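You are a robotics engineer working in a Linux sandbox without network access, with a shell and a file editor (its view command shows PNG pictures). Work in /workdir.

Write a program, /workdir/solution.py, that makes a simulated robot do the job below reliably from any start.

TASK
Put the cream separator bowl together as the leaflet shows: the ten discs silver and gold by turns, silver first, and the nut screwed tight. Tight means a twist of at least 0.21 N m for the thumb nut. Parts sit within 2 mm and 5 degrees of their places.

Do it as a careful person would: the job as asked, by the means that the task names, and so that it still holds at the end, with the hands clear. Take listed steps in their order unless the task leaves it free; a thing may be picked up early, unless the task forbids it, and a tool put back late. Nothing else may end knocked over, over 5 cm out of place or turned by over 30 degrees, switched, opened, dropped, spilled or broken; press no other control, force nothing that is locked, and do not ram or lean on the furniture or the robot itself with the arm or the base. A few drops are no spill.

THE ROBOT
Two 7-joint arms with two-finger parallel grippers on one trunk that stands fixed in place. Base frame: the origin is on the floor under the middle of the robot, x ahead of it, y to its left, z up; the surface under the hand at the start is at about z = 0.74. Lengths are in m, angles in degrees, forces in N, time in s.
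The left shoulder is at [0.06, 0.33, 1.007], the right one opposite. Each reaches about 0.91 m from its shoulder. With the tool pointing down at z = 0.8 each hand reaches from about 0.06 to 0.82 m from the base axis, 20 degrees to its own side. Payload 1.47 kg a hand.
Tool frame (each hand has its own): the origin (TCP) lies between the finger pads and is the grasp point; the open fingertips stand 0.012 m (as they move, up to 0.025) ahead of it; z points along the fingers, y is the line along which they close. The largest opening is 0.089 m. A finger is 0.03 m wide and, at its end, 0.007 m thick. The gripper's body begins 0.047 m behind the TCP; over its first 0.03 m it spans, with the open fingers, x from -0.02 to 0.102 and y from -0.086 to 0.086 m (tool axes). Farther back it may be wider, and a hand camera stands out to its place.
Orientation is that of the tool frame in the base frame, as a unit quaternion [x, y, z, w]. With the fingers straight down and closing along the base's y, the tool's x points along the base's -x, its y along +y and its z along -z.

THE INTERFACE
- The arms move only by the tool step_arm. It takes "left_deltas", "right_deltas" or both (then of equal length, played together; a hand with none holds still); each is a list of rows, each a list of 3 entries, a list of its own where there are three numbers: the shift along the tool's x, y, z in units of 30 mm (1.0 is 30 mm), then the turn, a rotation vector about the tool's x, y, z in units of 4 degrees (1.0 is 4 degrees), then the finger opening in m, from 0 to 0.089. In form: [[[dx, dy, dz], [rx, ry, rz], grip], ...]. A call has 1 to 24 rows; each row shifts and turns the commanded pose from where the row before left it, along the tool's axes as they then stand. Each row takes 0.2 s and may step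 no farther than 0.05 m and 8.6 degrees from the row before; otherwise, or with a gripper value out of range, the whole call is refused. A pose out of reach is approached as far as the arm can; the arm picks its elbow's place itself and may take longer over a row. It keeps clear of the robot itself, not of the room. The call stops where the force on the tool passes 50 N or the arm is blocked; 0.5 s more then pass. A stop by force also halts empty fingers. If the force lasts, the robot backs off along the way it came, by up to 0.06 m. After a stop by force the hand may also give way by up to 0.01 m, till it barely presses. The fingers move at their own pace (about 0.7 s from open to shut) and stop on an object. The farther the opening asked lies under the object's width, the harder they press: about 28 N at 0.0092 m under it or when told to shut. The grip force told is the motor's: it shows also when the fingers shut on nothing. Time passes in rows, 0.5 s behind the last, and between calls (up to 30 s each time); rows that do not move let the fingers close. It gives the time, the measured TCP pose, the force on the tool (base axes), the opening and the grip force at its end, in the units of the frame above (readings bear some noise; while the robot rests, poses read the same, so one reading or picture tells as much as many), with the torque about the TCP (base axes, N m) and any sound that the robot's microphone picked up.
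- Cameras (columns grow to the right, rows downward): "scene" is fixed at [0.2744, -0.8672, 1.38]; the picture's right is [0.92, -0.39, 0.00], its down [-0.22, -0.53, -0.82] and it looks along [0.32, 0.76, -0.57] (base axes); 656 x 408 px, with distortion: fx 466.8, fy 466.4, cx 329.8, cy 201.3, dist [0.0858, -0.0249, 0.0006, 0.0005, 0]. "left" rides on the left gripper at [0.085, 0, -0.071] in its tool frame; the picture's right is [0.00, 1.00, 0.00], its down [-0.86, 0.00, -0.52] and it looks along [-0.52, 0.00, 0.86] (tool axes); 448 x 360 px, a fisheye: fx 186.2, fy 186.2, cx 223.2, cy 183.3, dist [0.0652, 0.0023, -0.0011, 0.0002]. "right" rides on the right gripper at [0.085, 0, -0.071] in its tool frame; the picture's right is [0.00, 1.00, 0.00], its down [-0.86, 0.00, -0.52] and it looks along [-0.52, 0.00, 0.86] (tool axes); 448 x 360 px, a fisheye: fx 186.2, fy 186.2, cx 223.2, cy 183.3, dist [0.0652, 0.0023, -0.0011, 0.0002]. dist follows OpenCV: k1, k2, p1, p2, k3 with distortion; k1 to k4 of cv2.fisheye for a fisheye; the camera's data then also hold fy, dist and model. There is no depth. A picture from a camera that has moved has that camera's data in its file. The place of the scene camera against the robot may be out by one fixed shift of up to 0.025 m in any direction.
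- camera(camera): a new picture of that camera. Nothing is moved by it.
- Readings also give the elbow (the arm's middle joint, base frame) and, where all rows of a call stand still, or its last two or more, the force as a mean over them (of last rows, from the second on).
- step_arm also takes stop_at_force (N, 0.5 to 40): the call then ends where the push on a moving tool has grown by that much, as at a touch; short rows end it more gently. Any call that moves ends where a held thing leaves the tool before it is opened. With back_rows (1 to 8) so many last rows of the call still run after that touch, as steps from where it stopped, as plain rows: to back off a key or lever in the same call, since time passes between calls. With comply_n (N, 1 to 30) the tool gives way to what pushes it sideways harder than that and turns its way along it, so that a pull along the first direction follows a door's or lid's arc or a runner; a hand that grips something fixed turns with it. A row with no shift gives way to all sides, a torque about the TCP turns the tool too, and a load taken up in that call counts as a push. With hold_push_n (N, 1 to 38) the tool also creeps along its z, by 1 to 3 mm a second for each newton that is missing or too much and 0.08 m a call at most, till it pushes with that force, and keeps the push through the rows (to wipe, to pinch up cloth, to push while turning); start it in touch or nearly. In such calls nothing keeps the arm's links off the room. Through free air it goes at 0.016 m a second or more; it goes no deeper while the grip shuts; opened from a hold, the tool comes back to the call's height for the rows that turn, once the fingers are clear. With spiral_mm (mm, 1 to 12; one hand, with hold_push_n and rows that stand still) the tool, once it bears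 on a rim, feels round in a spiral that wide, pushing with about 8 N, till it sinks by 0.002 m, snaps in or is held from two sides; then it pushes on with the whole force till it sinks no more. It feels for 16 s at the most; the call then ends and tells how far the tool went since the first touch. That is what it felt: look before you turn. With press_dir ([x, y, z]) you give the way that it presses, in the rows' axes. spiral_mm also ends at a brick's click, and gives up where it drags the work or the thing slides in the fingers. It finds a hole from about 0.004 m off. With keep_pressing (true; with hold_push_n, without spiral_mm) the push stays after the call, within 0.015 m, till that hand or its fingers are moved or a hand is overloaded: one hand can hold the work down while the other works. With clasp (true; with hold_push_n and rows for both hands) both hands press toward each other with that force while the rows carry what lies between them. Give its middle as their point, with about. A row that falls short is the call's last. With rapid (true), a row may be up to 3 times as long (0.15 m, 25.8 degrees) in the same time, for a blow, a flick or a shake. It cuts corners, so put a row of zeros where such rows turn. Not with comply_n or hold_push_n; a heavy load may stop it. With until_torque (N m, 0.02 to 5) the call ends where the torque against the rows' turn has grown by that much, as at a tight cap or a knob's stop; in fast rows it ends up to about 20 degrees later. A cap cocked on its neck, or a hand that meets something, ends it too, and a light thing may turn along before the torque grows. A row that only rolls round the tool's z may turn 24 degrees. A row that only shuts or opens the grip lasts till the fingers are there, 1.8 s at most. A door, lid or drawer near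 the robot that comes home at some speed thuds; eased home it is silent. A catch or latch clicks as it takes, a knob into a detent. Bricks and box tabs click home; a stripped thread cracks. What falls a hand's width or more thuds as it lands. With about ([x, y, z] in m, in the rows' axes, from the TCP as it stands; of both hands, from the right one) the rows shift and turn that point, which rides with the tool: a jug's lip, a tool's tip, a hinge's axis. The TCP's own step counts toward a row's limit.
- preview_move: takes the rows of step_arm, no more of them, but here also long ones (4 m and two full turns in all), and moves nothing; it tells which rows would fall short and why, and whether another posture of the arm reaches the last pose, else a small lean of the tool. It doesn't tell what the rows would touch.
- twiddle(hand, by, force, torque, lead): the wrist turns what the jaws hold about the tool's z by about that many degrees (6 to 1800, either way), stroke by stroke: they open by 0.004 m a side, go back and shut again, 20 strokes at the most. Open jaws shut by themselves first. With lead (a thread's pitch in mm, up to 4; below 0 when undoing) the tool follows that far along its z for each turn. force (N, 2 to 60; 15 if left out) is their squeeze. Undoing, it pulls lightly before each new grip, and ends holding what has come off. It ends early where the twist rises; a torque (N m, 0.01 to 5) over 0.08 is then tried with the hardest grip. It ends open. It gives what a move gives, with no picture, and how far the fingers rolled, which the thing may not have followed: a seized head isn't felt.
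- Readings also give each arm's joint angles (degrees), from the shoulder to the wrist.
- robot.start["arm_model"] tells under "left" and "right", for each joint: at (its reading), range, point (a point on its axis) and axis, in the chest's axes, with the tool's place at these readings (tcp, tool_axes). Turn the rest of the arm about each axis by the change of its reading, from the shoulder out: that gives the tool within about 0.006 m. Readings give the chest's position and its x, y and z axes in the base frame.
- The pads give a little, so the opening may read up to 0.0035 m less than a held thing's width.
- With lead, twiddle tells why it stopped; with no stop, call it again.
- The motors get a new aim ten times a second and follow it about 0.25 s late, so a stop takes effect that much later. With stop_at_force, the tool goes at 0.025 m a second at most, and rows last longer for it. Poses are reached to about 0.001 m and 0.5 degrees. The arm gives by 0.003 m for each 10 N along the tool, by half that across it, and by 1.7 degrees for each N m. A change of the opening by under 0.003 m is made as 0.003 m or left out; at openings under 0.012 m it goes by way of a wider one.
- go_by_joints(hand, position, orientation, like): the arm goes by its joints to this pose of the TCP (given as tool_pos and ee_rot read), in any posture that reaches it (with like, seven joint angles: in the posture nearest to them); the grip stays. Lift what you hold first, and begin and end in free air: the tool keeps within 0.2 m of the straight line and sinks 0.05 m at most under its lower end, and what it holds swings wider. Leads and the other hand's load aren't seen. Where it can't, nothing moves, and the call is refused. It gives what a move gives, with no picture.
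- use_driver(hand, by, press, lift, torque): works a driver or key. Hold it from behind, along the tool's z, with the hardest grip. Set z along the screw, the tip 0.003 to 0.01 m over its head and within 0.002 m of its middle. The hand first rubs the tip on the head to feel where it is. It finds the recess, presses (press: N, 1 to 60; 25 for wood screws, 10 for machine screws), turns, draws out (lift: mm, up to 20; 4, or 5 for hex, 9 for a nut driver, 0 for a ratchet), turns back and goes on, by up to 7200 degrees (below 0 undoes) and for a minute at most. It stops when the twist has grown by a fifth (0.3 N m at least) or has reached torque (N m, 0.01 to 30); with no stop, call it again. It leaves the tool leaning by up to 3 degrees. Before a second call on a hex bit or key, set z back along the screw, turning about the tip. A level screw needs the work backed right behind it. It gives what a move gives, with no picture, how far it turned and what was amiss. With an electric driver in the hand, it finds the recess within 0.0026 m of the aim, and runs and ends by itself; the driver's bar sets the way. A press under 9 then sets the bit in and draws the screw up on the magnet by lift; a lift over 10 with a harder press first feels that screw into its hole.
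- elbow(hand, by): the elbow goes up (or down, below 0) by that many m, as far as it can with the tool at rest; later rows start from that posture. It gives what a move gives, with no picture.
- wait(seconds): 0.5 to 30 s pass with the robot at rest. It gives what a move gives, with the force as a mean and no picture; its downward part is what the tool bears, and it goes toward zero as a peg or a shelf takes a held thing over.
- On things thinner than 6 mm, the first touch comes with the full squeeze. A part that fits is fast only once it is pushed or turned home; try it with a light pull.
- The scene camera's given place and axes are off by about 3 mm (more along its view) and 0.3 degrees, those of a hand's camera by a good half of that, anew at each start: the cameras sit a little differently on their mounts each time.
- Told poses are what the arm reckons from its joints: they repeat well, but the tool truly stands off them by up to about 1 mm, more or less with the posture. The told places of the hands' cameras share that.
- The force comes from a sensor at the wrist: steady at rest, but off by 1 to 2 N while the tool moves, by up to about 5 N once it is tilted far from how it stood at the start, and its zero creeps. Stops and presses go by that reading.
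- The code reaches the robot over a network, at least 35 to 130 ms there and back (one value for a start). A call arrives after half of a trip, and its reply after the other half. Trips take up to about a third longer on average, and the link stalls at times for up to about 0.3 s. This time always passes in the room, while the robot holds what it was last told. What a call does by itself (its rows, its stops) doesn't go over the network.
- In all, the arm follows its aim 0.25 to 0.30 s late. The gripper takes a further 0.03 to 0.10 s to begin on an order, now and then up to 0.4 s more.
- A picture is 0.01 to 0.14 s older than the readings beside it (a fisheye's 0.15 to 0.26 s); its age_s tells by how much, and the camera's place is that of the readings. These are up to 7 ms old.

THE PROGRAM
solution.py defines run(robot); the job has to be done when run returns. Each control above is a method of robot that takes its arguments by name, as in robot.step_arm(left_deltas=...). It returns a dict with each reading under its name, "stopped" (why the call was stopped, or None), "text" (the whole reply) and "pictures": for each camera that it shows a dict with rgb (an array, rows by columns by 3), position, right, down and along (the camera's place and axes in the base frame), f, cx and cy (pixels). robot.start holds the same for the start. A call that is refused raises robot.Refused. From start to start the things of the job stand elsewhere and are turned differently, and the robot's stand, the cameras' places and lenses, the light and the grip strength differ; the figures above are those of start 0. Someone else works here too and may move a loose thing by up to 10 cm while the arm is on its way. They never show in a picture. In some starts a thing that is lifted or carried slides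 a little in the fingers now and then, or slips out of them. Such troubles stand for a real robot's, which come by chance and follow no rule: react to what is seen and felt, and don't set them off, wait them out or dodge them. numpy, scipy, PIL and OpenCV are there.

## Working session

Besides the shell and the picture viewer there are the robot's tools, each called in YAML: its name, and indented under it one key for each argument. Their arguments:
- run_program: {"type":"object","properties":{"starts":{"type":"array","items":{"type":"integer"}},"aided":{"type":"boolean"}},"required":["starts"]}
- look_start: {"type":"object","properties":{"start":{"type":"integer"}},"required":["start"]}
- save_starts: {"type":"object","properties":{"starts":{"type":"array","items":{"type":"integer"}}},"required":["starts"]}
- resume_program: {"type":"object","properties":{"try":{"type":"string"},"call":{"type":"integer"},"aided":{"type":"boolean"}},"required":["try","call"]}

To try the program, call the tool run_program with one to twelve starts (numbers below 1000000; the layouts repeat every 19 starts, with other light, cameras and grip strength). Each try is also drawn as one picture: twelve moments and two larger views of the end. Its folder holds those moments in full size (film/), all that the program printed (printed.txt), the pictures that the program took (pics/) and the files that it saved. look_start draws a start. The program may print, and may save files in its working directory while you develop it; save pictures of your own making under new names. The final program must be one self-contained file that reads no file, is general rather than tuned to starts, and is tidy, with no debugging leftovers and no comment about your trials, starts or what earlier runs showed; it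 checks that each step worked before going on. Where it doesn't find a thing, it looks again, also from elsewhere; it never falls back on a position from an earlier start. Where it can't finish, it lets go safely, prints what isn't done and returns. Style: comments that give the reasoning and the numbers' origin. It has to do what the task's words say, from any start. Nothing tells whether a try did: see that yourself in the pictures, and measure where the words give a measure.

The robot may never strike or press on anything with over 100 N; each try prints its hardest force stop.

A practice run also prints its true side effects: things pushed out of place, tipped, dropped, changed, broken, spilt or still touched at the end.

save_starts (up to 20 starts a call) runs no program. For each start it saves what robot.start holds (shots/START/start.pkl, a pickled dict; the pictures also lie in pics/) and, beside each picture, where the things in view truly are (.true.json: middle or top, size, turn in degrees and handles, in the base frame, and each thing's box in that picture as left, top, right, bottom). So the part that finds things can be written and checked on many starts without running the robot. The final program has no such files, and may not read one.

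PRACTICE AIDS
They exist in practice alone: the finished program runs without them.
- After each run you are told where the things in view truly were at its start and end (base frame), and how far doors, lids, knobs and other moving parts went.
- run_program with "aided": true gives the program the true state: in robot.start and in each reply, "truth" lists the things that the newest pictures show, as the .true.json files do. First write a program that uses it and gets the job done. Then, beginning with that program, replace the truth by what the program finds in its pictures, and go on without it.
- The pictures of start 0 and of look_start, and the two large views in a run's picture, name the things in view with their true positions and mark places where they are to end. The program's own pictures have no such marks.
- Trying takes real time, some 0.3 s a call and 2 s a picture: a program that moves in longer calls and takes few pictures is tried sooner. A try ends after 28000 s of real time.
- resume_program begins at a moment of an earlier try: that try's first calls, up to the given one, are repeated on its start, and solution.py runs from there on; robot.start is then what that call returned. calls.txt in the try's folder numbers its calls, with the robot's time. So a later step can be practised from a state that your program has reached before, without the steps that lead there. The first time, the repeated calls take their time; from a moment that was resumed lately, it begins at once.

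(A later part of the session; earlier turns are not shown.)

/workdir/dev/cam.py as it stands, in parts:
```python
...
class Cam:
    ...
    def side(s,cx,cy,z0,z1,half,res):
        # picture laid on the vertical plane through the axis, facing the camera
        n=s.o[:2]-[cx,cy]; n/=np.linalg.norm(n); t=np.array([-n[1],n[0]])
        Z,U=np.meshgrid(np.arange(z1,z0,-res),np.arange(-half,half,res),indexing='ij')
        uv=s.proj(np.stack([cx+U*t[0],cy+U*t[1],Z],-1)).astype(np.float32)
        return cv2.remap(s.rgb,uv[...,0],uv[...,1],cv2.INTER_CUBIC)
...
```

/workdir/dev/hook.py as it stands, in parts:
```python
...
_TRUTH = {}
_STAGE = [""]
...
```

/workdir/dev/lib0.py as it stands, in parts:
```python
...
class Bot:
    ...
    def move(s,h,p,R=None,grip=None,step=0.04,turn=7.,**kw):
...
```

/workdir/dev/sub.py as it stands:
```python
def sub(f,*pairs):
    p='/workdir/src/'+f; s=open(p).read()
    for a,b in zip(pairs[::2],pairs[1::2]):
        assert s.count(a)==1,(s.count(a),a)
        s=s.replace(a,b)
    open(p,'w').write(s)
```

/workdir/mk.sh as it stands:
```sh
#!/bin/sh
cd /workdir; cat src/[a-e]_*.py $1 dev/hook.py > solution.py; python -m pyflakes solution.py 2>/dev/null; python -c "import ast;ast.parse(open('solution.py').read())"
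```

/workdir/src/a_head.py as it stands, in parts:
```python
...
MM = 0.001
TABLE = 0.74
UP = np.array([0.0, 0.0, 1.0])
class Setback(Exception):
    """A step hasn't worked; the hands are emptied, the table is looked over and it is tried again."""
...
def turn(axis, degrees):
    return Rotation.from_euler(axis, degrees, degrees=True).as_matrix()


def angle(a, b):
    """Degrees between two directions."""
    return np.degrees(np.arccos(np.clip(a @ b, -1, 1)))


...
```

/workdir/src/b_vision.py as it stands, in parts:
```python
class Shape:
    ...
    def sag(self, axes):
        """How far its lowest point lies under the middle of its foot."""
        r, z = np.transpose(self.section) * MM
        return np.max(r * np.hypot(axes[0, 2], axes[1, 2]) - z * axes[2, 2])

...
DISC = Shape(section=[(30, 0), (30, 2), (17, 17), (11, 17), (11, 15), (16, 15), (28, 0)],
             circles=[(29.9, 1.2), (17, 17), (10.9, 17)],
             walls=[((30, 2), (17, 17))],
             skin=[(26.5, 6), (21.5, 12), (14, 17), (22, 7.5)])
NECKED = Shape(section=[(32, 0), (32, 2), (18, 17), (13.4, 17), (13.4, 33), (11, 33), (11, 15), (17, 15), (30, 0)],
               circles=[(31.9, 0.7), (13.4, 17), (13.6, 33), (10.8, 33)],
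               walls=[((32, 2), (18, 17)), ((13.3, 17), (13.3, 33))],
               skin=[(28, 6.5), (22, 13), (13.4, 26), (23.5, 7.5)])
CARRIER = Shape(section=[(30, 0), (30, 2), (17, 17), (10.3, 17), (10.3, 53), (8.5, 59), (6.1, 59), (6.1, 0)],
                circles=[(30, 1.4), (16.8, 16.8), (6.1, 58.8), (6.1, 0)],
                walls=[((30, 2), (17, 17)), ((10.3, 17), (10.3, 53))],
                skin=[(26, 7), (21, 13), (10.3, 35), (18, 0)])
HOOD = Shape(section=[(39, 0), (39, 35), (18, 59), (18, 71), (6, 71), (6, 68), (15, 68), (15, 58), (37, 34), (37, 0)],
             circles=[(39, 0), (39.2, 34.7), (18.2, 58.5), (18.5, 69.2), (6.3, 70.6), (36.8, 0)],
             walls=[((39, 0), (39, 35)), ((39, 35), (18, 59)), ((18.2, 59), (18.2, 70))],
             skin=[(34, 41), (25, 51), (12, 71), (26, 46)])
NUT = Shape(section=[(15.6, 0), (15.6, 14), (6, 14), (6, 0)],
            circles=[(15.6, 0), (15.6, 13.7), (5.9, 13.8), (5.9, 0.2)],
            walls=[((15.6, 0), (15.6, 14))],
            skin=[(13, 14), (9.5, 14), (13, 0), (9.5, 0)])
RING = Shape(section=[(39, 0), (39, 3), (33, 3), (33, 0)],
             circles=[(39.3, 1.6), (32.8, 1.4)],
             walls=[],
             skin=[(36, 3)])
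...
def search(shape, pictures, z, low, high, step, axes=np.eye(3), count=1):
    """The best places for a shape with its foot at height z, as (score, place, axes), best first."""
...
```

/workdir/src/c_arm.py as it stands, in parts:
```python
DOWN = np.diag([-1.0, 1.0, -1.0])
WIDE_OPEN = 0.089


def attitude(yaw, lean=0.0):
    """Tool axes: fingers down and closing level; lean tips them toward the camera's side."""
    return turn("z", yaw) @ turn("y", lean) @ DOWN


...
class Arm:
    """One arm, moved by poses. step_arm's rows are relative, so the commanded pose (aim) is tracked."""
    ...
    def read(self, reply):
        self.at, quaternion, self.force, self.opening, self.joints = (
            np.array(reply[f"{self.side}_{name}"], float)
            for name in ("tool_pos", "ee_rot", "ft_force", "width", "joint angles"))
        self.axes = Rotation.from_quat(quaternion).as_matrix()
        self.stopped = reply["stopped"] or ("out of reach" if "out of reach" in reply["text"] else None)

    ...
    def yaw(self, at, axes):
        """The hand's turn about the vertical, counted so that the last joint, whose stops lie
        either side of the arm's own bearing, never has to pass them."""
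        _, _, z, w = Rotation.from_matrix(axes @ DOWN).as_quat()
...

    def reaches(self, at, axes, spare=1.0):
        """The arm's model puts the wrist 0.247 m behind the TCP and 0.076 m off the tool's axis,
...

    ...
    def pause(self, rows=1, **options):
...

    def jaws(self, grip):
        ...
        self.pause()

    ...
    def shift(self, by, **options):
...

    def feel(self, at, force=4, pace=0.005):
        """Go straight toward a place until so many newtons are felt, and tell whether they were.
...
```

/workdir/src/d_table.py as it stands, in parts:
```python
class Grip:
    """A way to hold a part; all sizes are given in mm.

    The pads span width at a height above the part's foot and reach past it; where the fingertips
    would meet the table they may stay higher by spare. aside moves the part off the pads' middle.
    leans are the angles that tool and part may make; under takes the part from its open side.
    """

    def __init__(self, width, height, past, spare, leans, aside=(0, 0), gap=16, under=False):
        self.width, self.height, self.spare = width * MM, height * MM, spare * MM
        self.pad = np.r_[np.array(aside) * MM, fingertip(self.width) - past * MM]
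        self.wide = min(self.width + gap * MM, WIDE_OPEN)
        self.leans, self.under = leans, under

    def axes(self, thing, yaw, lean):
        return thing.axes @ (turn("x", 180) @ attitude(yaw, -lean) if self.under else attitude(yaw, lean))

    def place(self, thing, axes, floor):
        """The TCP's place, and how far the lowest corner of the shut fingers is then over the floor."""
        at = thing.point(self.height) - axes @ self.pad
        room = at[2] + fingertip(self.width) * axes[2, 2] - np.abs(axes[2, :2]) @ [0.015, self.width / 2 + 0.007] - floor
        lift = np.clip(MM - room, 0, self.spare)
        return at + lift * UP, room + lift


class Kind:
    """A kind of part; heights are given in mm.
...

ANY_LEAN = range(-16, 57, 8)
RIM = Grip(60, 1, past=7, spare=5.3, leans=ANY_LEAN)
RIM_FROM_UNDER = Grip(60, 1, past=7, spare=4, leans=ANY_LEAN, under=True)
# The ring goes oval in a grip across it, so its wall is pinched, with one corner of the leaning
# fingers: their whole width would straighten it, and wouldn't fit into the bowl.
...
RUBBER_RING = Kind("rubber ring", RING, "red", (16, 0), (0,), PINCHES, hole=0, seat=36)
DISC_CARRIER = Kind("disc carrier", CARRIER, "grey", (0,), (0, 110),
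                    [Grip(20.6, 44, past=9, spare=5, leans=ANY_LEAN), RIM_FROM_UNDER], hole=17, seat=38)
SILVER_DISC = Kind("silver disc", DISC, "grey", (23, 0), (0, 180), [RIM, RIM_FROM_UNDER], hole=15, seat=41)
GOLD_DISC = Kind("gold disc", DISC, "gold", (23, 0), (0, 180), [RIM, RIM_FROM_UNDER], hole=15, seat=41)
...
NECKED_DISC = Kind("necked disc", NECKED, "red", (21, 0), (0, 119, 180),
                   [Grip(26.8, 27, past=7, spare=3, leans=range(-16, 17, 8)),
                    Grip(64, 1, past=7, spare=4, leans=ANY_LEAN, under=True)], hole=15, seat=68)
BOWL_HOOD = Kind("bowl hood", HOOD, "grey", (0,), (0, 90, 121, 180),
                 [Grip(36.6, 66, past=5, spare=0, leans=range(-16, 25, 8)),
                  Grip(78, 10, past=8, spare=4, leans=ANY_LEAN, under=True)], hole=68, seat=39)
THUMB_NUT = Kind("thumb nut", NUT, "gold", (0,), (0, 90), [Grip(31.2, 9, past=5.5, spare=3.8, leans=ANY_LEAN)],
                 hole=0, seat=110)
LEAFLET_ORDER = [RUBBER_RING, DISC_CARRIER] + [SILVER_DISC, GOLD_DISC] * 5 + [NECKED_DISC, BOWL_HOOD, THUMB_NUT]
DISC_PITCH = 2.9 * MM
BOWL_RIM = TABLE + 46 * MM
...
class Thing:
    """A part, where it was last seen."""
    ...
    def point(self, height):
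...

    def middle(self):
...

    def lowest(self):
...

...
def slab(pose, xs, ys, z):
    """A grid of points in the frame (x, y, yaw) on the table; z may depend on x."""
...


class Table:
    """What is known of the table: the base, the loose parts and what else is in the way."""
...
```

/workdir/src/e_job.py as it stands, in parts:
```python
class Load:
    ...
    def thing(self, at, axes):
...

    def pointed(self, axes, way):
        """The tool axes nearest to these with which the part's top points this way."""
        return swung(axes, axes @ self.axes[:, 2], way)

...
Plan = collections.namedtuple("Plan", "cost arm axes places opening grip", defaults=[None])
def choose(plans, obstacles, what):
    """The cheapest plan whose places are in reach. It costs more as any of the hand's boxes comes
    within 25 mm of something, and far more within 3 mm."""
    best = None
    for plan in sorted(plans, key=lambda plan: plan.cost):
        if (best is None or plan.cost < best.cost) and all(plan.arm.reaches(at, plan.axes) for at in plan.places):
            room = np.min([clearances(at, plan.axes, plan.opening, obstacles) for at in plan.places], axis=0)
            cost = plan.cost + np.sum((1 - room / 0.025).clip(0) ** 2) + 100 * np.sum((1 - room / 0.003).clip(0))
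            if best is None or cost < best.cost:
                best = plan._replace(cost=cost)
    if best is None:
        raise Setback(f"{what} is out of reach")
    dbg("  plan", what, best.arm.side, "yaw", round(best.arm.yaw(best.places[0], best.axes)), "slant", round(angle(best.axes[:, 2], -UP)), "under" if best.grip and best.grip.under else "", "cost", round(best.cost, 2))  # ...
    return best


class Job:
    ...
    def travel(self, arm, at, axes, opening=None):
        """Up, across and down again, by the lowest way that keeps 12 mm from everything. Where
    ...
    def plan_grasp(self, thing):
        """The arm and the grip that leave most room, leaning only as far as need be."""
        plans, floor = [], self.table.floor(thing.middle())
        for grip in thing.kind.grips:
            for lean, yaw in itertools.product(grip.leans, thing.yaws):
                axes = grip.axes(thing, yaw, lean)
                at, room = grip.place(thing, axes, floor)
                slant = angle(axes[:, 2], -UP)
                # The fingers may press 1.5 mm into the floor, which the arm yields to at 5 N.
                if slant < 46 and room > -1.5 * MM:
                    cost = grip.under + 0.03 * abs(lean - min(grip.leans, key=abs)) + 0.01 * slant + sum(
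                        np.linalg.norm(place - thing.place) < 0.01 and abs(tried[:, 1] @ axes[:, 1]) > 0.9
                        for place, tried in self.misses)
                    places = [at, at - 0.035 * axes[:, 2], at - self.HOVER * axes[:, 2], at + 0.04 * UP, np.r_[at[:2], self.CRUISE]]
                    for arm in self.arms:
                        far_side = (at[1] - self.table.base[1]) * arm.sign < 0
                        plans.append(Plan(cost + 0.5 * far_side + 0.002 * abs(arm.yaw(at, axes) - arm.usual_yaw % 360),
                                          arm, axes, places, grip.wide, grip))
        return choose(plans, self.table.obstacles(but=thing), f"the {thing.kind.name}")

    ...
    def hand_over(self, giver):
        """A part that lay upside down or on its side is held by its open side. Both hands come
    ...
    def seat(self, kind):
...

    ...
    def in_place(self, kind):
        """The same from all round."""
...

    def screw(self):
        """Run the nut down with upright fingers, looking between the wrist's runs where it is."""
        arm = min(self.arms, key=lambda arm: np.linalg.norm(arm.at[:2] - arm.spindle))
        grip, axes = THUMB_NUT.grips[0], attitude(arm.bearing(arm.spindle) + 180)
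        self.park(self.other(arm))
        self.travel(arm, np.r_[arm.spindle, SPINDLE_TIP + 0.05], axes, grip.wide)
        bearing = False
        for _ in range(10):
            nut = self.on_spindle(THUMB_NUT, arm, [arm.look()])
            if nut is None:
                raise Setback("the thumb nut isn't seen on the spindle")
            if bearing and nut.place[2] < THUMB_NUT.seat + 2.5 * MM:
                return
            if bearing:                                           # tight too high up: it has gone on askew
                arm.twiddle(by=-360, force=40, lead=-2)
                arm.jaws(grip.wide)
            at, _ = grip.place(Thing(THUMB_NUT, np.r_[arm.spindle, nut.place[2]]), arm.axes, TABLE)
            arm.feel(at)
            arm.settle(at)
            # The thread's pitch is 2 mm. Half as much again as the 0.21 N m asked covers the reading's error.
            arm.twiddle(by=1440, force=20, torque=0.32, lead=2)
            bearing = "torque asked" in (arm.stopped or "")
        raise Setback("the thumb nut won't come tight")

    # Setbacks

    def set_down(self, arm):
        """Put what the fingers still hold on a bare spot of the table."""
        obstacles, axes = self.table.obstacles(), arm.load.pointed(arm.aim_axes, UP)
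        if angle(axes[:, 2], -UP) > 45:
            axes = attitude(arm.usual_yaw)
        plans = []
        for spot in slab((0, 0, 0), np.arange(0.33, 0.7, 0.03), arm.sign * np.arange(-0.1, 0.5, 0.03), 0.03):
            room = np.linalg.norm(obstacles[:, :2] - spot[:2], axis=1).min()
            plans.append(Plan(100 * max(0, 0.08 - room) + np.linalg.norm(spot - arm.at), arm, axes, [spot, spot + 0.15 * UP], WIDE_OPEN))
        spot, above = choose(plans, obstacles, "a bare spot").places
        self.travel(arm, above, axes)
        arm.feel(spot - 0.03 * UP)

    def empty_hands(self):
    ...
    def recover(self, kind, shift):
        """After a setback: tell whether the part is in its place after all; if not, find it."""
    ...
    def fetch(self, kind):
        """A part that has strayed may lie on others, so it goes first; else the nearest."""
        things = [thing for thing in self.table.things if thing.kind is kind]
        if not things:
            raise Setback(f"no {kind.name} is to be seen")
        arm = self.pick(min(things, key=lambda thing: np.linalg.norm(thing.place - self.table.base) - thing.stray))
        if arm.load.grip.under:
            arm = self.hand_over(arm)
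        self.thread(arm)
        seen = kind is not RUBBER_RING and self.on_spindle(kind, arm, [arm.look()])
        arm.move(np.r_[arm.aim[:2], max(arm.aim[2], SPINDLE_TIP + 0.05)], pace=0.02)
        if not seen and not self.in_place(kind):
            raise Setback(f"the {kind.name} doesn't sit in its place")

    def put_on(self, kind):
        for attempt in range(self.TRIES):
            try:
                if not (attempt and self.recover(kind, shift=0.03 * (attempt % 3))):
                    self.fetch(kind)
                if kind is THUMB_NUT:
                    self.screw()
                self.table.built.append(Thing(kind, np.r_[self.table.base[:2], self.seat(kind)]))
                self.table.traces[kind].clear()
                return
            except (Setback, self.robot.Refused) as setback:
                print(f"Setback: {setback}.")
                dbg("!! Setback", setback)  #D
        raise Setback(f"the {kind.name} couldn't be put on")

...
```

```bash
cd /workdir; python - <<'EOF'
exec(open('dev/sub.py').read())
sub('d_table.py',
'''ANY_LEAN = range(-16, 57, 8)
RIM = Grip(60, 1, past=7, spare=5.3, leans=ANY_LEAN)
RIM_FROM_UNDER = Grip(60, 1, past=7, spare=4, leans=ANY_LEAN, under=True)
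''','''# With a lean of over 56 degrees a part can't be put on or handed over, but still be fetched nearer.
HANDY_LEAN = 56
LEANS, ANY_LEAN = range(-16, HANDY_LEAN + 1, 8), range(-16, 177, 8)
RIM = Grip(60, 1, past=7, spare=5.3, leans=LEANS)
RIM_FROM_UNDER = Grip(60, 1, past=7, spare=4, leans=ANY_LEAN, under=True)
''',
"[Grip(20.6, 44, past=9, spare=5, leans=ANY_LEAN), RIM_FROM_UNDER]", "[Grip(20.6, 44, past=9, spare=5, leans=LEANS), RIM_FROM_UNDER]",
"Grip(78, 10, past=8, spare=4, leans=ANY_LEAN, under=True)]", "Grip(78, 22, past=8, spare=4, leans=ANY_LEAN, under=True)]",
'''THUMB_NUT = Kind("thumb nut", NUT, "gold", (0,), (0, 90), [Grip(31.2, 9, past=5.5, spare=3.8, leans=ANY_LEAN)],
                 hole=0, seat=110)
''','''THUMB_NUT = Kind("thumb nut", NUT, "gold", (0,), (0, 90),
                 [Grip(31.2, 9, past=5.5, spare=3.8, leans=ANY_LEAN),
                  Grip(31.2, 5, past=4, spare=0, leans=(0,), under=True)], hole=0, seat=110)
''')
sub('e_job.py',
'''    def pointed(self, axes, way):''','''    def handy(self):
        return angle(self.axes[:, 2], UP if self.grip.under else -UP) < HANDY_LEAN + 4

    def pointed(self, axes, way):''',
'''                    cost = grip.under + 0.03 * abs(lean - min(grip.leans, key=abs)) + 0.01 * slant + sum(
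                        np.linalg.norm(place - thing.place) < 0.01 and abs(tried[:, 1] @ axes[:, 1]) > 0.9
                        for place, tried in self.misses)
''','''                    cost = grip.under + 0.01 * slant
                    cost += 6 if lean > HANDY_LEAN else 0.03 * abs(lean - min(grip.leans, key=abs))
                    cost += sum(np.linalg.norm(place - thing.place) < 0.01 and abs(tried[:, 1] @ axes[:, 1]) > 0.9
                                for place, tried in self.misses)
''',
'''        """Run the nut down with upright fingers, looking between the wrist's runs where it is."""
''','''        """Run the nut down with upright fingers, looking between the wrist's runs where it is.
        Tells whether it is tight; if not, it has to be taken off and turned over."""
''',
'''            if bearing and nut.place[2] < THUMB_NUT.seat + 2.5 * MM:
                return
''','''            if bearing and nut.place[2] < THUMB_NUT.seat + 2.5 * MM:
                return True
''',
'''            bearing = "torque asked" in (arm.stopped or "")
''','''            bearing = "torque asked" in (arm.stopped or "")
            # Its two faces look alike, but the wrong way up it slips over the thread and only spins.
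            if not bearing and nut.place[2] < THUMB_NUT.seat + 1.5 * MM:
                arm.shift(0.03 * UP, pace=0.01)
                self.table.things.append(Thing(THUMB_NUT, nut.point(NUT.height), turn("x", 180)))
                return False
''',
'''        """Put what the fingers still hold on a bare spot of the table."""
        obstacles, axes = self.table.obstacles(), arm.load.pointed(arm.aim_axes, UP)
        if angle(axes[:, 2], -UP) > 45:
            axes = attitude(arm.usual_yaw)
        plans = []
        for spot in slab((0, 0, 0), np.arange(0.33, 0.7, 0.03), arm.sign * np.arange(-0.1, 0.5, 0.03), 0.03):
            room = np.linalg.norm(obstacles[:, :2] - spot[:2], axis=1).min()
            plans.append(Plan(100 * max(0, 0.08 - room) + np.linalg.norm(spot - arm.at), arm, axes, [spot, spot + 0.15 * UP], WIDE_OPEN))
        spot, above = choose(plans, obstacles, "a bare spot").places
        self.travel(arm, above, axes)
        arm.feel(spot - 0.03 * UP)
''','''        """Put what the fingers still hold on a bare spot in easy reach: upright if the hand can
        lean so far, else as it lay."""
        obstacles, load, plans = self.table.obstacles(), arm.load, []
        tilt = next(axes for axes in (load.pointed(arm.aim_axes, UP), arm.aim_axes, DOWN) if angle(axes[:, 2], -UP) < SLANT)
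        for spot in slab((0, 0, 0), np.arange(0.33, 0.6, 0.03), arm.sign * np.arange(-0.1, 0.5, 0.03), 0.0):
            room = np.linalg.norm(obstacles[:, :2] - spot[:2], axis=1).min()
            for change in range(0, 360, 30):
                axes = turn("z", change) @ tilt
                held = load.thing(np.zeros(3), axes)
                at = spot - [*held.middle()[:2], held.lowest()]
                plans.append(Plan(100 * max(0, 0.1 - room) + spot[0] + 0.002 * abs(arm.yaw(at, axes) - arm.usual_yaw % 360),
                                  arm, axes, [at + 0.03 * UP, at, np.r_[at[:2], self.CRUISE]], WIDE_OPEN))
        plan = choose(plans, obstacles, "a bare spot")
        self.travel(arm, plan.places[0], plan.axes)
        arm.feel(plan.places[1] - 0.01 * UP, pace=0.002)
''',
"if slant < 46 and room", "if slant < SLANT and room",
'''        if arm.load.grip.under:
            arm = self.hand_over(arm)
''','''        if not arm.load.handy():
            raise Setback(f"the {kind.name} has to be put down and taken another way")
        if arm.load.grip.under:
            arm = self.hand_over(arm)
''',
'''        for attempt in range(self.TRIES):
            try:
                if not (attempt and self.recover(kind, shift=0.03 * (attempt % 3))):
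                    self.fetch(kind)
                if kind is THUMB_NUT:
                    self.screw()
                self.table.built.append(Thing(kind, np.r_[self.table.base[:2], self.seat(kind)]))
                self.table.traces[kind].clear()
                return
            except (Setback, self.robot.Refused) as setback:
                print(f"Setback: {setback}.")
                dbg("!! Setback", setback)  #D
''','''        upset = False
        for attempt in range(self.TRIES):
            try:
                if not (upset and self.recover(kind, shift=0.03 * (attempt % 3))):
                    self.fetch(kind)
                if kind is not THUMB_NUT or self.screw():
                    self.table.built.append(Thing(kind, np.r_[self.table.base[:2], self.seat(kind)]))
                    self.table.traces[kind].clear()
                    return
                upset = False
            except (Setback, self.robot.Refused) as setback:
                print(f"Setback: {setback}.")
                dbg("!! Setback", setback)  #D
                upset = True
''')
sub('c_arm.py', "WIDE_OPEN = 0.089\n", "WIDE_OPEN = 0.089\nSLANT = 46               # degrees off the vertical; beyond, the wrist comes down among the parts\n")
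EOF
cat > dev/cover.py <<'EOF'
exec(open('/workdir/dev/util.py').read())
def dbg(*a): pass
class R: start=pickle.load(open('/workdir/shots/0/start.pkl','rb'))
R.start.setdefault('stopped',None); R.start.setdefault('text','')
job=Job(R); job.table.base=np.array([0.5,0,0.74]); job.table.platforms=lambda:[]
cases=[(BOWL_HOOD,121),(BOWL_HOOD,0),(DISC_CARRIER,110),(NECKED_DISC,119),(NECKED_DISC,0),(THUMB_NUT,90),(THUMB_NUT,0),(GOLD_DISC,0),(GOLD_DISC,180),(RUBBER_RING,0)]
xs=(0.25,0.35,0.5,0.65,0.72,0.78,0.84,0.9)
print(' '*20,xs)
for kind,tilt in cases:
  for y in (0,0.3):
    row=[]
    for x in xs:
        s=''
        for b in (range(0,360,45) if tilt%180 else [0]):
            ax=turn('z',b)@turn('y',tilt); t=Thing(kind,np.array([x,y,TABLE+kind.shape.sag(ax)]),ax)
            try: p=job.plan_grasp(t); s+='m' if p.cost>6 else 'o'
            except Setback: s+='.'
        row.append(s)
    print(f'{kind.name:12s} {tilt:3d} {y:3.1f}',*row,flush=True)
EOF
time python dev/cover.py
```

```text
                     (0.25, 0.35, 0.5, 0.65, 0.72, 0.78, 0.84, 0.9)
bowl hood    121 0.0 oooooooo oooooooo oooooooo oooomooo oooo.ooo oooo.ooo ..mm.mm. ........
bowl hood    121 0.3 oooooooo oooooooo oooooooo oooo.ooo oooo.ooo ooom.moo ooom.moo ..mm.mm.
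bowl hood      0 0.0 o o o o o m m .
bowl hood      0 0.3 o o o o o o o m
disc carrier 110 0.0 oooooooo oooooooo oooooooo oooo.ooo oooo.ooo ooom.moo oomm.mmo ........
disc carrier 110 0.3 oooooooo oooooooo oooomooo oooo.ooo ooom.ooo ooom.moo ooom.moo oomm.mmo
necked disc  119 0.0 oooooooo oooooooo oooooooo oooomooo oooo.ooo oooo.ooo oomm.mmo ........
necked disc  119 0.3 oooooooo oooooooo oooomooo oooo.ooo ooom.ooo ooom.moo ooom.moo oomm.mmo
necked disc    0 0.0 o o o o o . . .
necked disc    0 0.3 o o o o o o . .
thumb nut     90 0.0 oooooooo oooooooo oooooooo mooomooo mmoo.oom mmom.mom ..mm.mm. ........
thumb nut     90 0.3 ooomomoo ooomoooo oooooooo mmoo.oom mmoo.oom mmoo.omm mmmo.omm ..mm.mm.
thumb nut      0 0.0 o o o o o o o .
thumb nut      0 0.3 o o o o o o o o
gold disc      0 0.0 o o o . . . . .
gold disc      0 0.3 o o o o o . . .
gold disc    180 0.0 o o o o o o . .
gold disc    180 0.3 o o o o o o m .
rubber ring    0 0.0 o o o o o o o .
rubber ring    0 0.3 o o o o o o o o
real	0m21.902s
user	0m22.048s
sys	0m0.028s
```

```bash
cd /workdir; python - <<'EOF'
import re
exec(open('dev/sub.py').read())
s=open('src/d_table.py').read()
a=s.index('# With a lean of over 56'); b=s.index('LEAFLET_ORDER =')
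s=s[:a]+'''LEANS = range(-16, 57, 8)
RIM = Grip(60, 1, past=7, spare=5.3, leans=LEANS)
RIM_FROM_UNDER = Grip(60, 1, past=7, spare=4, leans=LEANS, under=True)
# The ring goes oval in a grip across it, so its wall is pinched, with one corner of the leaning
# fingers: their whole width would straighten it, and wouldn't fit into the bowl.
PINCHES = [Grip(6, 1.5, past=2.3, spare=2.8, leans=(35, 40, 45), aside=(-10.7, y), gap=10) for y in (-36, 36)]


def makeshifts(width, height):
    """Across a part from any side, or by its foot with the corners of the leaning fingers."""
    return [Grip(width, height, past=7, spare=4, leans=range(-176, 180, 8), makeshift=True),
            Grip(width, 1.2, past=2.3, spare=2.8, leans=(25, 35, 45), aside=(-10.7, 0), makeshift=True)]


RUBBER_RING = Kind("rubber ring", RING, "red", (16, 0), (0,), PINCHES, hole=0, seat=36)
DISC_CARRIER = Kind("disc carrier", CARRIER, "grey", (0,), (0, 110),
                    [Grip(20.6, 44, past=9, spare=5, leans=LEANS), RIM_FROM_UNDER, *makeshifts(60, 1)], hole=17, seat=38)
SILVER_DISC, GOLD_DISC = (Kind(name, DISC, hue, (23, 0), (0, 180), [RIM, RIM_FROM_UNDER, *makeshifts(60, 1)], hole=15, seat=41)
                          for name, hue in (("silver disc", "grey"), ("gold disc", "gold")))
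# Leaning farther, a finger's corner would come down on the shoulder under the neck of these two.
NECKED_DISC = Kind("necked disc", NECKED, "red", (21, 0), (0, 119, 180),
                   [Grip(26.8, 27, past=7, spare=3, leans=range(-16, 17, 8)),
                    Grip(64, 1, past=7, spare=4, leans=LEANS, under=True), *makeshifts(64, 1)], hole=15, seat=68)
BOWL_HOOD = Kind("bowl hood", HOOD, "grey", (0,), (0, 90, 121, 180),
                 [Grip(36.6, 66, past=5, spare=0, leans=range(-16, 25, 8)),
                  Grip(78, 22, past=8, spare=4, leans=LEANS, under=True), *makeshifts(78, 26)], hole=68, seat=39)
THUMB_NUT = Kind("thumb nut", NUT, "gold", (0,), (0, 90),
                 [Grip(31.2, 9, past=5.5, spare=3.8, leans=LEANS),
                  Grip(31.2, 5, past=4, spare=0, leans=(0,), under=True), *makeshifts(31.2, 7)], hole=0, seat=110)
'''+s[b:]
open('src/d_table.py','w').write(s)
sub('d_table.py',
'''    leans are the angles that tool and part may make; under takes the part from its open side.
''','''    leans are the angles that tool and part may make; under takes the part from its open side.
    A makeshift serves only to fetch a part nearer, where no proper grip reaches it.
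''',
"gap=16, under=False):","gap=16, under=False, makeshift=False):",
"self.leans, self.under = leans, under","self.leans, self.under, self.makeshift = leans, under, makeshift")
sub('e_job.py',
'''    def handy(self):
        return angle(self.axes[:, 2], UP if self.grip.under else -UP) < HANDY_LEAN + 4

''','',
'''                    cost = grip.under + 0.01 * slant
                    cost += 6 if lean > HANDY_LEAN else 0.03 * abs(lean - min(grip.leans, key=abs))
''','''                    cost = 8 if grip.makeshift else grip.under + 0.03 * abs(lean - min(grip.leans, key=abs))
                    cost += 0.01 * slant
''',
"if not arm.load.handy():","if arm.load.grip.makeshift:",
'''"under" if best.grip and best.grip.under else ""''','''"under" if best.grip and best.grip.under else "MAKESHIFT" if best.grip and best.grip.makeshift else ""''')
EOF
sed -i 's/p.cost>6/p.grip.makeshift/' dev/cover.py; time python dev/cover.py
```

```text
                     (0.25, 0.35, 0.5, 0.65, 0.72, 0.78, 0.84, 0.9)
bowl hood    121 0.0 oooooooo oooooooo oooooooo oooomooo oooomooo oooomooo ..mmmmm. ........
bowl hood    121 0.3 oooooooo oooooooo oooooooo oooomooo oooomooo ooommmoo ooommmoo ..mmmmm.
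bowl hood      0 0.0 o o o o o m . .
bowl hood      0 0.3 o o o o o o o m
disc carrier 110 0.0 oooooooo oooooooo oooooooo oooomooo oooomooo ooommmoo ooommmoo ........
disc carrier 110 0.3 oooooooo oooooooo oooomooo oooomooo ooommooo ooommmoo ooommmoo oommmmmo
necked disc  119 0.0 oooooooo oooooooo oooooooo oooomooo oooomooo oooomooo oommmmmo ........
necked disc  119 0.3 oooooooo oooooooo oooomooo oooomooo ooommooo ooommmoo ooommmoo oommmmmo
necked disc    0 0.0 o o o o o m m .
necked disc    0 0.3 o o o o o o m m
thumb nut     90 0.0 oooooooo oooooooo oooooooo mooomooo mmoomoom mmommmom ...mmm.. ........
thumb nut     90 0.3 ooomomoo ooomoooo oooooooo mmoomoom mmoomoom mmoomomm mmmomomm ...mmm..
thumb nut      0 0.0 o o o o o o o .
thumb nut      0 0.3 o o o o o o o o
gold disc      0 0.0 o o o m m m m .
gold disc      0 0.3 o o o o o m m m
gold disc    180 0.0 o o o o o o m .
gold disc    180 0.3 o o o o o o m m
rubber ring    0 0.0 o o o o o o o .
rubber ring    0 0.3 o o o o o o o o
real	0m40.758s
user	0m40.877s
sys	0m0.024s
```

```bash
cd /workdir; python - <<'EOF'
exec(open('dev/sub.py').read())
sub('d_table.py',
'''def makeshifts(width, height):
    """Across a part from any side, or by its foot with the corners of the leaning fingers."""
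    return [Grip(width, height, past=7, spare=4, leans=range(-176, 180, 8), makeshift=True),
            Grip(width, 1.2, past=2.3, spare=2.8, leans=(25, 35, 45), aside=(-10.7, 0), makeshift=True)]
''','''def anyhow(width, height):
    return Grip(width, height, past=7, spare=4, leans=range(-176, 180, 8), makeshift=True)


def by_corners(width):
    """Leaning fingers get at a rim that lies flat on the table only with their corners."""
    return Grip(width, 1.2, past=2.3, spare=2.8, leans=(25, 35, 45), aside=(-10.7, 0), makeshift=True)
''',
"RIM_FROM_UNDER, *makeshifts(60, 1)], hole=17","RIM_FROM_UNDER, anyhow(60, 1)], hole=17",
"RIM_FROM_UNDER, *makeshifts(60, 1)], hole=15","RIM_FROM_UNDER, by_corners(60)], hole=15",
"*makeshifts(64, 1)]","anyhow(64, 1), by_corners(64)]",
"*makeshifts(78, 26)]","anyhow(78, 26)]",
"*makeshifts(31.2, 7)]","anyhow(31.2, 7)]")
EOF
cat > dev/chaos.py <<'EOF'
# forced drops inside the real job
import sys as _s2
_play = Arm.play
_C = {}
def _chaos_init(robot):
    seed = int(abs(robot.start["right_tool_pos"][0]) * 1e5 + abs(robot.start["left_tool_pos"][1]) * 1e7 + robot.start["pictures"]["scene"]["f"] * 1e3) % 99991
    rng = np.random.default_rng(seed)
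    _C.update(rng=rng, left={k: n for k, n in DROPS.items() if rng.random() < SHARE})
def _cplay(self, poses, **options):
    if not _C: _chaos_init(self.robot)
    rng, f = _C["rng"], _s2._getframe(1)
    names = [f.f_code.co_name, f.f_back.f_code.co_name, f.f_back.f_back.f_code.co_name]
    if self.load and names == ["move", "travel", "hover"] and _C["left"].get(self.load.kind.name, 0) and rng.random() < 0.6:
        kind = self.load.kind; _C["left"][kind.name] -= 1
        _play(self, poses[:rng.integers(1, len(poses) + 1)])
        tilt = 0
        if self.load.thing(self.at, self.axes).lowest() > 0.83:
            tilt = rng.uniform(0, TILT); b = rng.uniform(0, 360); mid = self.load.point(kind.shape.height / 2)
            ax = Rotation.from_rotvec(turn("z", b)[:, 0] * tilt, degrees=True).as_matrix() @ self.aim_axes
            at = self.aim + self.aim_axes @ mid - ax @ mid
            if self.reaches(at, ax) and angle(ax[:, 2], -UP) < 60: self.move(at, ax)
            else: tilt = 0
        dbg("!! DROP", kind.name, self.load.thing(self.at, self.axes).place, "tilt", round(tilt))
        load, grip, self.load = self.load, self.grip, None
        self.jaws(0.089); self.pause(3); self.jaws(grip); self.load = load
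        raise Setback(f"the {kind.name} left the fingers")
    _play(self, poses, **options)
Arm.play = _cplay
_check = Table.check_stock
def _ccheck(self, pictures):
    for t in _TRUTH.get("now") or []:
        if t["name"] == _STAGE[0] and (t["tilt"] > 2 or min(abs(t["centre"][2] - z) for z in (0.771, 0.777)) > 0.0015) and np.linalg.norm(np.array(t["centre"][:2]) - self.base[:2]) > 0.004:
            dbg("!! TRUTH", t["name"], t["centre"], "tilt", t["tilt"])
    _check(self, pictures)
Table.check_stock = _ccheck
if ABSENT:
    _put = Job.put_on
    def _cput(self, kind):
        if len(self.table.built) in (0, 1, 2, 3, 12, 13, 14):
            dbg("ABSENT"); self.in_place(kind)
        _put(self, kind)
    Job.put_on = _cput
EOF
cat > dev/anom.py <<'EOF'
"""print only the unusual lines of run logs"""
import sys,re,numpy as np
for d in sys.argv[1:]:
    L=open(d+'/log.txt').read().split('\n'); print('==',d.split('/')[-1],L[-2][:30],open(d+'/printed.txt').read().strip().split('\n')[-1][:40]); cur='';prev=''
    for l in L:
        show=False
        if '] PART' in l: cur=l; continue
        if any(k in l for k in('SLID','tight','Trace','Error','False','!!','examine','offered','MAKESHIFT','under')): show=True
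        if 'False' in l and 'seated' in l and 'ABSENT' not in prev and 'plan' not in prev: show=False
        m=re.search(r'TRUE d=\[([^\]]*)\] tilt=(\d+)',l)
        if m:
            v=np.array(m.group(1).split(),float)
            if ('held' in l or 'spot' in l) and np.abs(v).max()>3.6: show=True
        m=re.search(r'moved \[([^\]]*)\]',l)
        if m and np.abs(np.array(m.group(1).split(),float)).max()>4: show=True
        m=re.search(r'cost ([\d.]+)',l)
        if m and float(m.group(1))>5: show=True
        if '   <' in l and not('TOUCH' in l and "[]" in l) and 'fingers rolled' not in l and 'spiral' not in l and 'thud' not in l: show=True
        if show:
            if cur: print(re.sub(r' +',' ',cur)[:70]); cur=''
            l=re.sub(r'(\d\.\d{3})\d+',r'\1',l); l=re.sub(r'^\[ *(\d+) +[\d.]+\]',r'\1',l)
            print(re.sub(r' +',' ',l)[:150])
        prev=l
EOF
cat > dev/x.py <<'EOF'
DROPS={"rubber ring":1,"disc carrier":2,"silver disc":1,"gold disc":1,"necked disc":1,"bowl hood":2,"thumb nut":2}; SHARE=0.6; TILT=60; ABSENT=False
EOF
cat dev/chaos.py >> dev/x.py; ./mk.sh dev/x.py
```

```text
(no output)
```

run_program:
  starts: [51,52,53,54]
  aided: true

```text
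start 51: the program ran to its end; ended at 1835 s after 1391 calls; force stops 0; side effects: none; picture: runs/029_start51/film.png
truly, at the start (base frame, m): rubber ring middle [0.642, -0.14, 0.757], turned -92.0 degrees; disc carrier middle [0.52, 0.29, 0.769], turned -151.0 degrees; silver disc middle [0.564, 0.144, 0.771], turned -91.0 degrees; gold disc middle [0.465, -0.321, 0.771], turned -102.0 degrees; silver disc middle [0.562, 0.058, 0.771], turned -91.0 degrees; gold disc middle [0.447, -0.405, 0.771], turned -102.0 degrees; silver disc middle [0.56, -0.028, 0.771], turned -91.0 degrees; gold disc middle [0.43, -0.489, 0.771], turned -102.0 degrees; silver disc middle [0.648, 0.142, 0.771], turned -91.0 degrees; gold disc middle [0.547, -0.337, 0.771], turned -102.0 degrees; silver disc middle [0.646, 0.056, 0.771], turned -91.0 degrees; gold disc middle [0.53, -0.422, 0.771], turned -102.0 degrees; necked disc middle [0.644, -0.03, 0.777], turned -91.0 degrees; bowl hood middle [0.694, -0.326, 0.775], turned -48.0 degrees; thumb nut middle [0.699, -0.435, 0.747], turned 21.0 degrees; peg board middle [0.489, -0.413, 0.763], turned -102.0 degrees
truly, at the end (base frame, m): rubber ring middle [0.51, -0.15, 0.777], turned -83.0 degrees; disc carrier middle [0.51, -0.15, 0.807], turned -158.0 degrees; silver disc middle [0.51, -0.15, 0.807], turned -94.0 degrees; gold disc middle [0.51, -0.15, 0.804], turned -72.0 degrees; silver disc middle [0.511, -0.15, 0.789], turned -90.0 degrees; gold disc middle [0.43, -0.489, 0.771], turned -102.0 degrees; silver disc middle [0.335, -0.049, 0.748], turned -103.0 degrees; gold disc middle [0.51, -0.15, 0.798], turned -94.0 degrees; gold disc middle [0.51, -0.15, 0.81], turned -101.0 degrees; necked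 disc middle [0.644, -0.03, 0.777], turned -91.0 degrees; bowl hood middle [0.694, -0.326, 0.775], turned -48.0 degrees; thumb nut middle [0.699, -0.435, 0.747], turned 21.0 degrees; peg board middle [0.489, -0.413, 0.763], turned -102.0 degrees; ring rest middle [0.645, -0.141, 0.748], turned -92.0 degrees
Setback: the rubber ring left the fingers.
Setback: the disc carrier isn't where it was.
Setback: the disc carrier left the fingers.
Setback: the disc carrier left the fingers.
Setback: the left hand was held up: out of reach.
Setback: the silver disc left the fingers.
Setback: the jaws didn't shut on the silver disc.
Setback: the jaws didn't shut on the silver disc.
Setback: the jaws didn't shut on the silver disc.
Setback: the silver disc left the fingers.
Setback: the jaws didn't shut on the silver disc.
Setback: the left hand was held up: stopped in row 2 (left hand): the arm was blocked; the commanded pose is now the measured one.
Not done: the silver disc couldn't be put on. Still to go on: silver disc, gold disc, necked disc, bowl hood, thumb nut.

start 52: the program ran to its end; ended at 2068 s after 1388 calls; force stops 0; side effects: none; picture: runs/029_start52/film.png
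truly, at the start (base frame, m): rubber ring middle [0.678, -0.069, 0.757], turned -68.0 degrees; disc carrier middle [0.594, 0.197, 0.769], turned 146.0 degrees; silver disc middle [0.38, 0.284, 0.771], turned -83.0 degrees; gold disc middle [0.403, -0.183, 0.771], turned -88.0 degrees; silver disc middle [0.39, 0.198, 0.771], turned -83.0 degrees; gold disc middle [0.407, -0.269, 0.771], turned -88.0 degrees; silver disc middle [0.401, 0.113, 0.771], turned -83.0 degrees; gold disc middle [0.411, -0.355, 0.771], turned -88.0 degrees; silver disc middle [0.463, 0.294, 0.771], turned -83.0 degrees; gold disc middle [0.487, -0.18, 0.771], turned -88.0 degrees; silver disc middle [0.474, 0.209, 0.771], turned -83.0 degrees; gold disc middle [0.491, -0.266, 0.771], turned -88.0 degrees; necked disc middle [0.484, 0.123, 0.777], turned -83.0 degrees; bowl hood middle [0.625, -0.185, 0.775], turned -106.0 degrees; thumb nut middle [0.636, -0.363, 0.747], turned -91.0 degrees; peg board middle [0.449, -0.267, 0.763], turned -88.0 degrees
truly, at the end (base frame, m): bowl hood middle [0.51, -0.05, 0.814], turned -60.0 degrees; thumb nut middle [0.51, -0.05, 0.857], turned 150.0 degrees; peg board middle [0.449, -0.267, 0.763], turned -88.0 degrees; peg board middle [0.432, 0.203, 0.763], turned -83.0 degrees
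Setback: the rubber ring left the fingers.
Setback: the gold disc left the fingers.
Setback: the bowl hood left the fingers.
Setback: the bowl hood left the fingers.
Setback: the bowl hood won't go down the spindle.
Setback: the thumb nut left the fingers.
Setback: the thumb nut has to be put down and taken another way.
The bowl is together and the nut is tight.

start 53: the program ran to its end; ended at 1384 s after 1037 calls; force stops 0; side effects: none; picture: runs/029_start53/film.png
truly, at the start (base frame, m): rubber ring middle [0.697, -0.077, 0.757], turned -107.0 degrees; disc carrier middle [0.774, 0.048, 0.769], turned 178.0 degrees; silver disc middle [0.569, 0.296, 0.771], turned -88.0 degrees; gold disc middle [0.504, -0.225, 0.771], turned -108.0 degrees; silver disc middle [0.571, 0.21, 0.771], turned -88.0 degrees; gold disc middle [0.478, -0.307, 0.771], turned -108.0 degrees; silver disc middle [0.573, 0.124, 0.771], turned -88.0 degrees; gold disc middle [0.452, -0.389, 0.771], turned -108.0 degrees; silver disc middle [0.653, 0.299, 0.771], turned -88.0 degrees; gold disc middle [0.584, -0.251, 0.771], turned -108.0 degrees; silver disc middle [0.655, 0.213, 0.771], turned -88.0 degrees; gold disc middle [0.558, -0.333, 0.771], turned -108.0 degrees; necked disc middle [0.657, 0.127, 0.777], turned -88.0 degrees; bowl hood middle [0.718, -0.214, 0.775], turned -49.0 degrees; thumb nut middle [0.695, -0.366, 0.747], turned 40.0 degrees; peg board middle [0.518, -0.32, 0.763], turned -108.0 degrees
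truly, at the end (base frame, m): rubber ring middle [0.56, -0.049, 0.777], turned -110.0 degrees; disc carrier middle [0.56, -0.05, 0.807], turned 175.0 degrees; silver disc middle [0.56, -0.05, 0.807], turned -93.0 degrees; gold disc middle [0.56, -0.05, 0.792], turned -109.0 degrees; silver disc middle [0.56, -0.05, 0.795], turned 35.0 degrees; gold disc middle [0.56, -0.05, 0.804], turned -110.0 degrees; silver disc middle [0.56, -0.05, 0.789], turned -87.0 degrees; gold disc middle [0.56, -0.05, 0.816], turned -109.0 degrees; silver disc middle [0.56, -0.05, 0.813], turned -83.0 degrees; gold disc middle [0.56, -0.05, 0.798], turned -109.0 degrees; silver disc middle [0.56, -0.05, 0.801], turned -88.0 degrees; gold disc middle [0.56, -0.05, 0.81], turned -108.0 degrees; necked disc middle [0.328, -0.037, 0.757], turned -19.0 degrees; bowl hood middle [0.776, -0.186, 0.775], turned -49.0 degrees; thumb nut middle [0.695, -0.366, 0.747], turned 40.0 degrees; peg board middle [0.518, -0.32, 0.763], turned -108.0 degrees
Setback: the gold disc left the fingers.
Setback: the silver disc left the fingers.
Setback: the necked disc left the fingers.
Setback: the jaws didn't shut on the necked disc.
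Setback: the left hand was held up: out of reach.
Setback: the left hand was held up: out of reach.
Setback: the left hand was held up: out of reach.
Setback: the left hand was held up: out of reach.
Setback: the left hand was held up: out of reach.
Setback: the left hand was held up: out of reach.
Not done: the necked disc couldn't be put on. Still to go on: necked disc, bowl hood, thumb nut.

start 54: the program ran to its end; ended at 1126 s after 805 calls; force stops 0; side effects: none; picture: runs/029_start54/film.png
truly, at the start (base frame, m): rubber ring middle [0.667, -0.027, 0.757], turned -72.0 degrees; disc carrier middle [0.718, 0.245, 0.769], turned -152.0 degrees; silver disc middle [0.498, 0.304, 0.771], turned -117.0 degrees; gold disc middle [0.502, -0.227, 0.771], turned -98.0 degrees; silver disc middle [0.458, 0.228, 0.771], turned -117.0 degrees; gold disc middle [0.489, -0.312, 0.771], turned -98.0 degrees; silver disc middle [0.419, 0.151, 0.771], turned -117.0 degrees; gold disc middle [0.477, -0.397, 0.771], turned -98.0 degrees; silver disc middle [0.572, 0.266, 0.771], turned -117.0 degrees; gold disc middle [0.585, -0.239, 0.771], turned -98.0 degrees; silver disc middle [0.533, 0.189, 0.771], turned -117.0 degrees; gold disc middle [0.572, -0.324, 0.771], turned -98.0 degrees; necked disc middle [0.493, 0.113, 0.777], turned -117.0 degrees; bowl hood middle [0.695, -0.169, 0.775], turned 124.0 degrees; thumb nut middle [0.685, -0.408, 0.747], turned -39.0 degrees; peg board middle [0.495, 0.208, 0.763], turned -117.0 degrees
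truly, at the end (base frame, m): rubber ring middle [0.6, -0.043, 0.741], turned 61.0 degrees; disc carrier middle [0.718, 0.245, 0.769], turned -152.0 degrees; silver disc middle [0.498, 0.304, 0.771], turned -117.0 degrees; gold disc middle [0.502, -0.227, 0.771], turned -98.0 degrees; silver disc middle [0.458, 0.228, 0.771], turned -117.0 degrees; gold disc middle [0.489, -0.312, 0.771], turned -98.0 degrees; silver disc middle [0.419, 0.151, 0.771], turned -117.0 degrees; gold disc middle [0.477, -0.397, 0.771], turned -98.0 degrees; silver disc middle [0.572, 0.266, 0.771], turned -117.0 degrees; gold disc middle [0.585, -0.239, 0.771], turned -98.0 degrees; silver disc middle [0.533, 0.189, 0.771], turned -117.0 degrees; gold disc middle [0.572, -0.324, 0.771], turned -98.0 degrees; necked disc middle [0.493, 0.113, 0.777], turned -117.0 degrees; bowl hood middle [0.695, -0.169, 0.775], turned 124.0 degrees; thumb nut middle [0.685, -0.408, 0.747], turned -39.0 degrees; peg board middle [0.531, -0.318, 0.763], turned -98.0 degrees
Setback: the rubber ring left the fingers.
Setback: the right hand didn't get where it was sent.
Setback: the right hand didn't get where it was sent.
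Setback: the right hand didn't get where it was sent.
Setback: the right hand didn't get where it was sent.
Setback: the right hand didn't get where it was sent.
Setback: the right hand didn't get where it was sent.
Setback: the right hand didn't get where it was sent.
Not done: the rubber ring couldn't be put on. Still to go on: rubber ring, disc carrier, silver disc, gold disc, silver disc, gold disc, silver disc, gold disc, silver disc, gold disc, silver disc, gold disc, necked disc, bowl hood, thumb nut.
```

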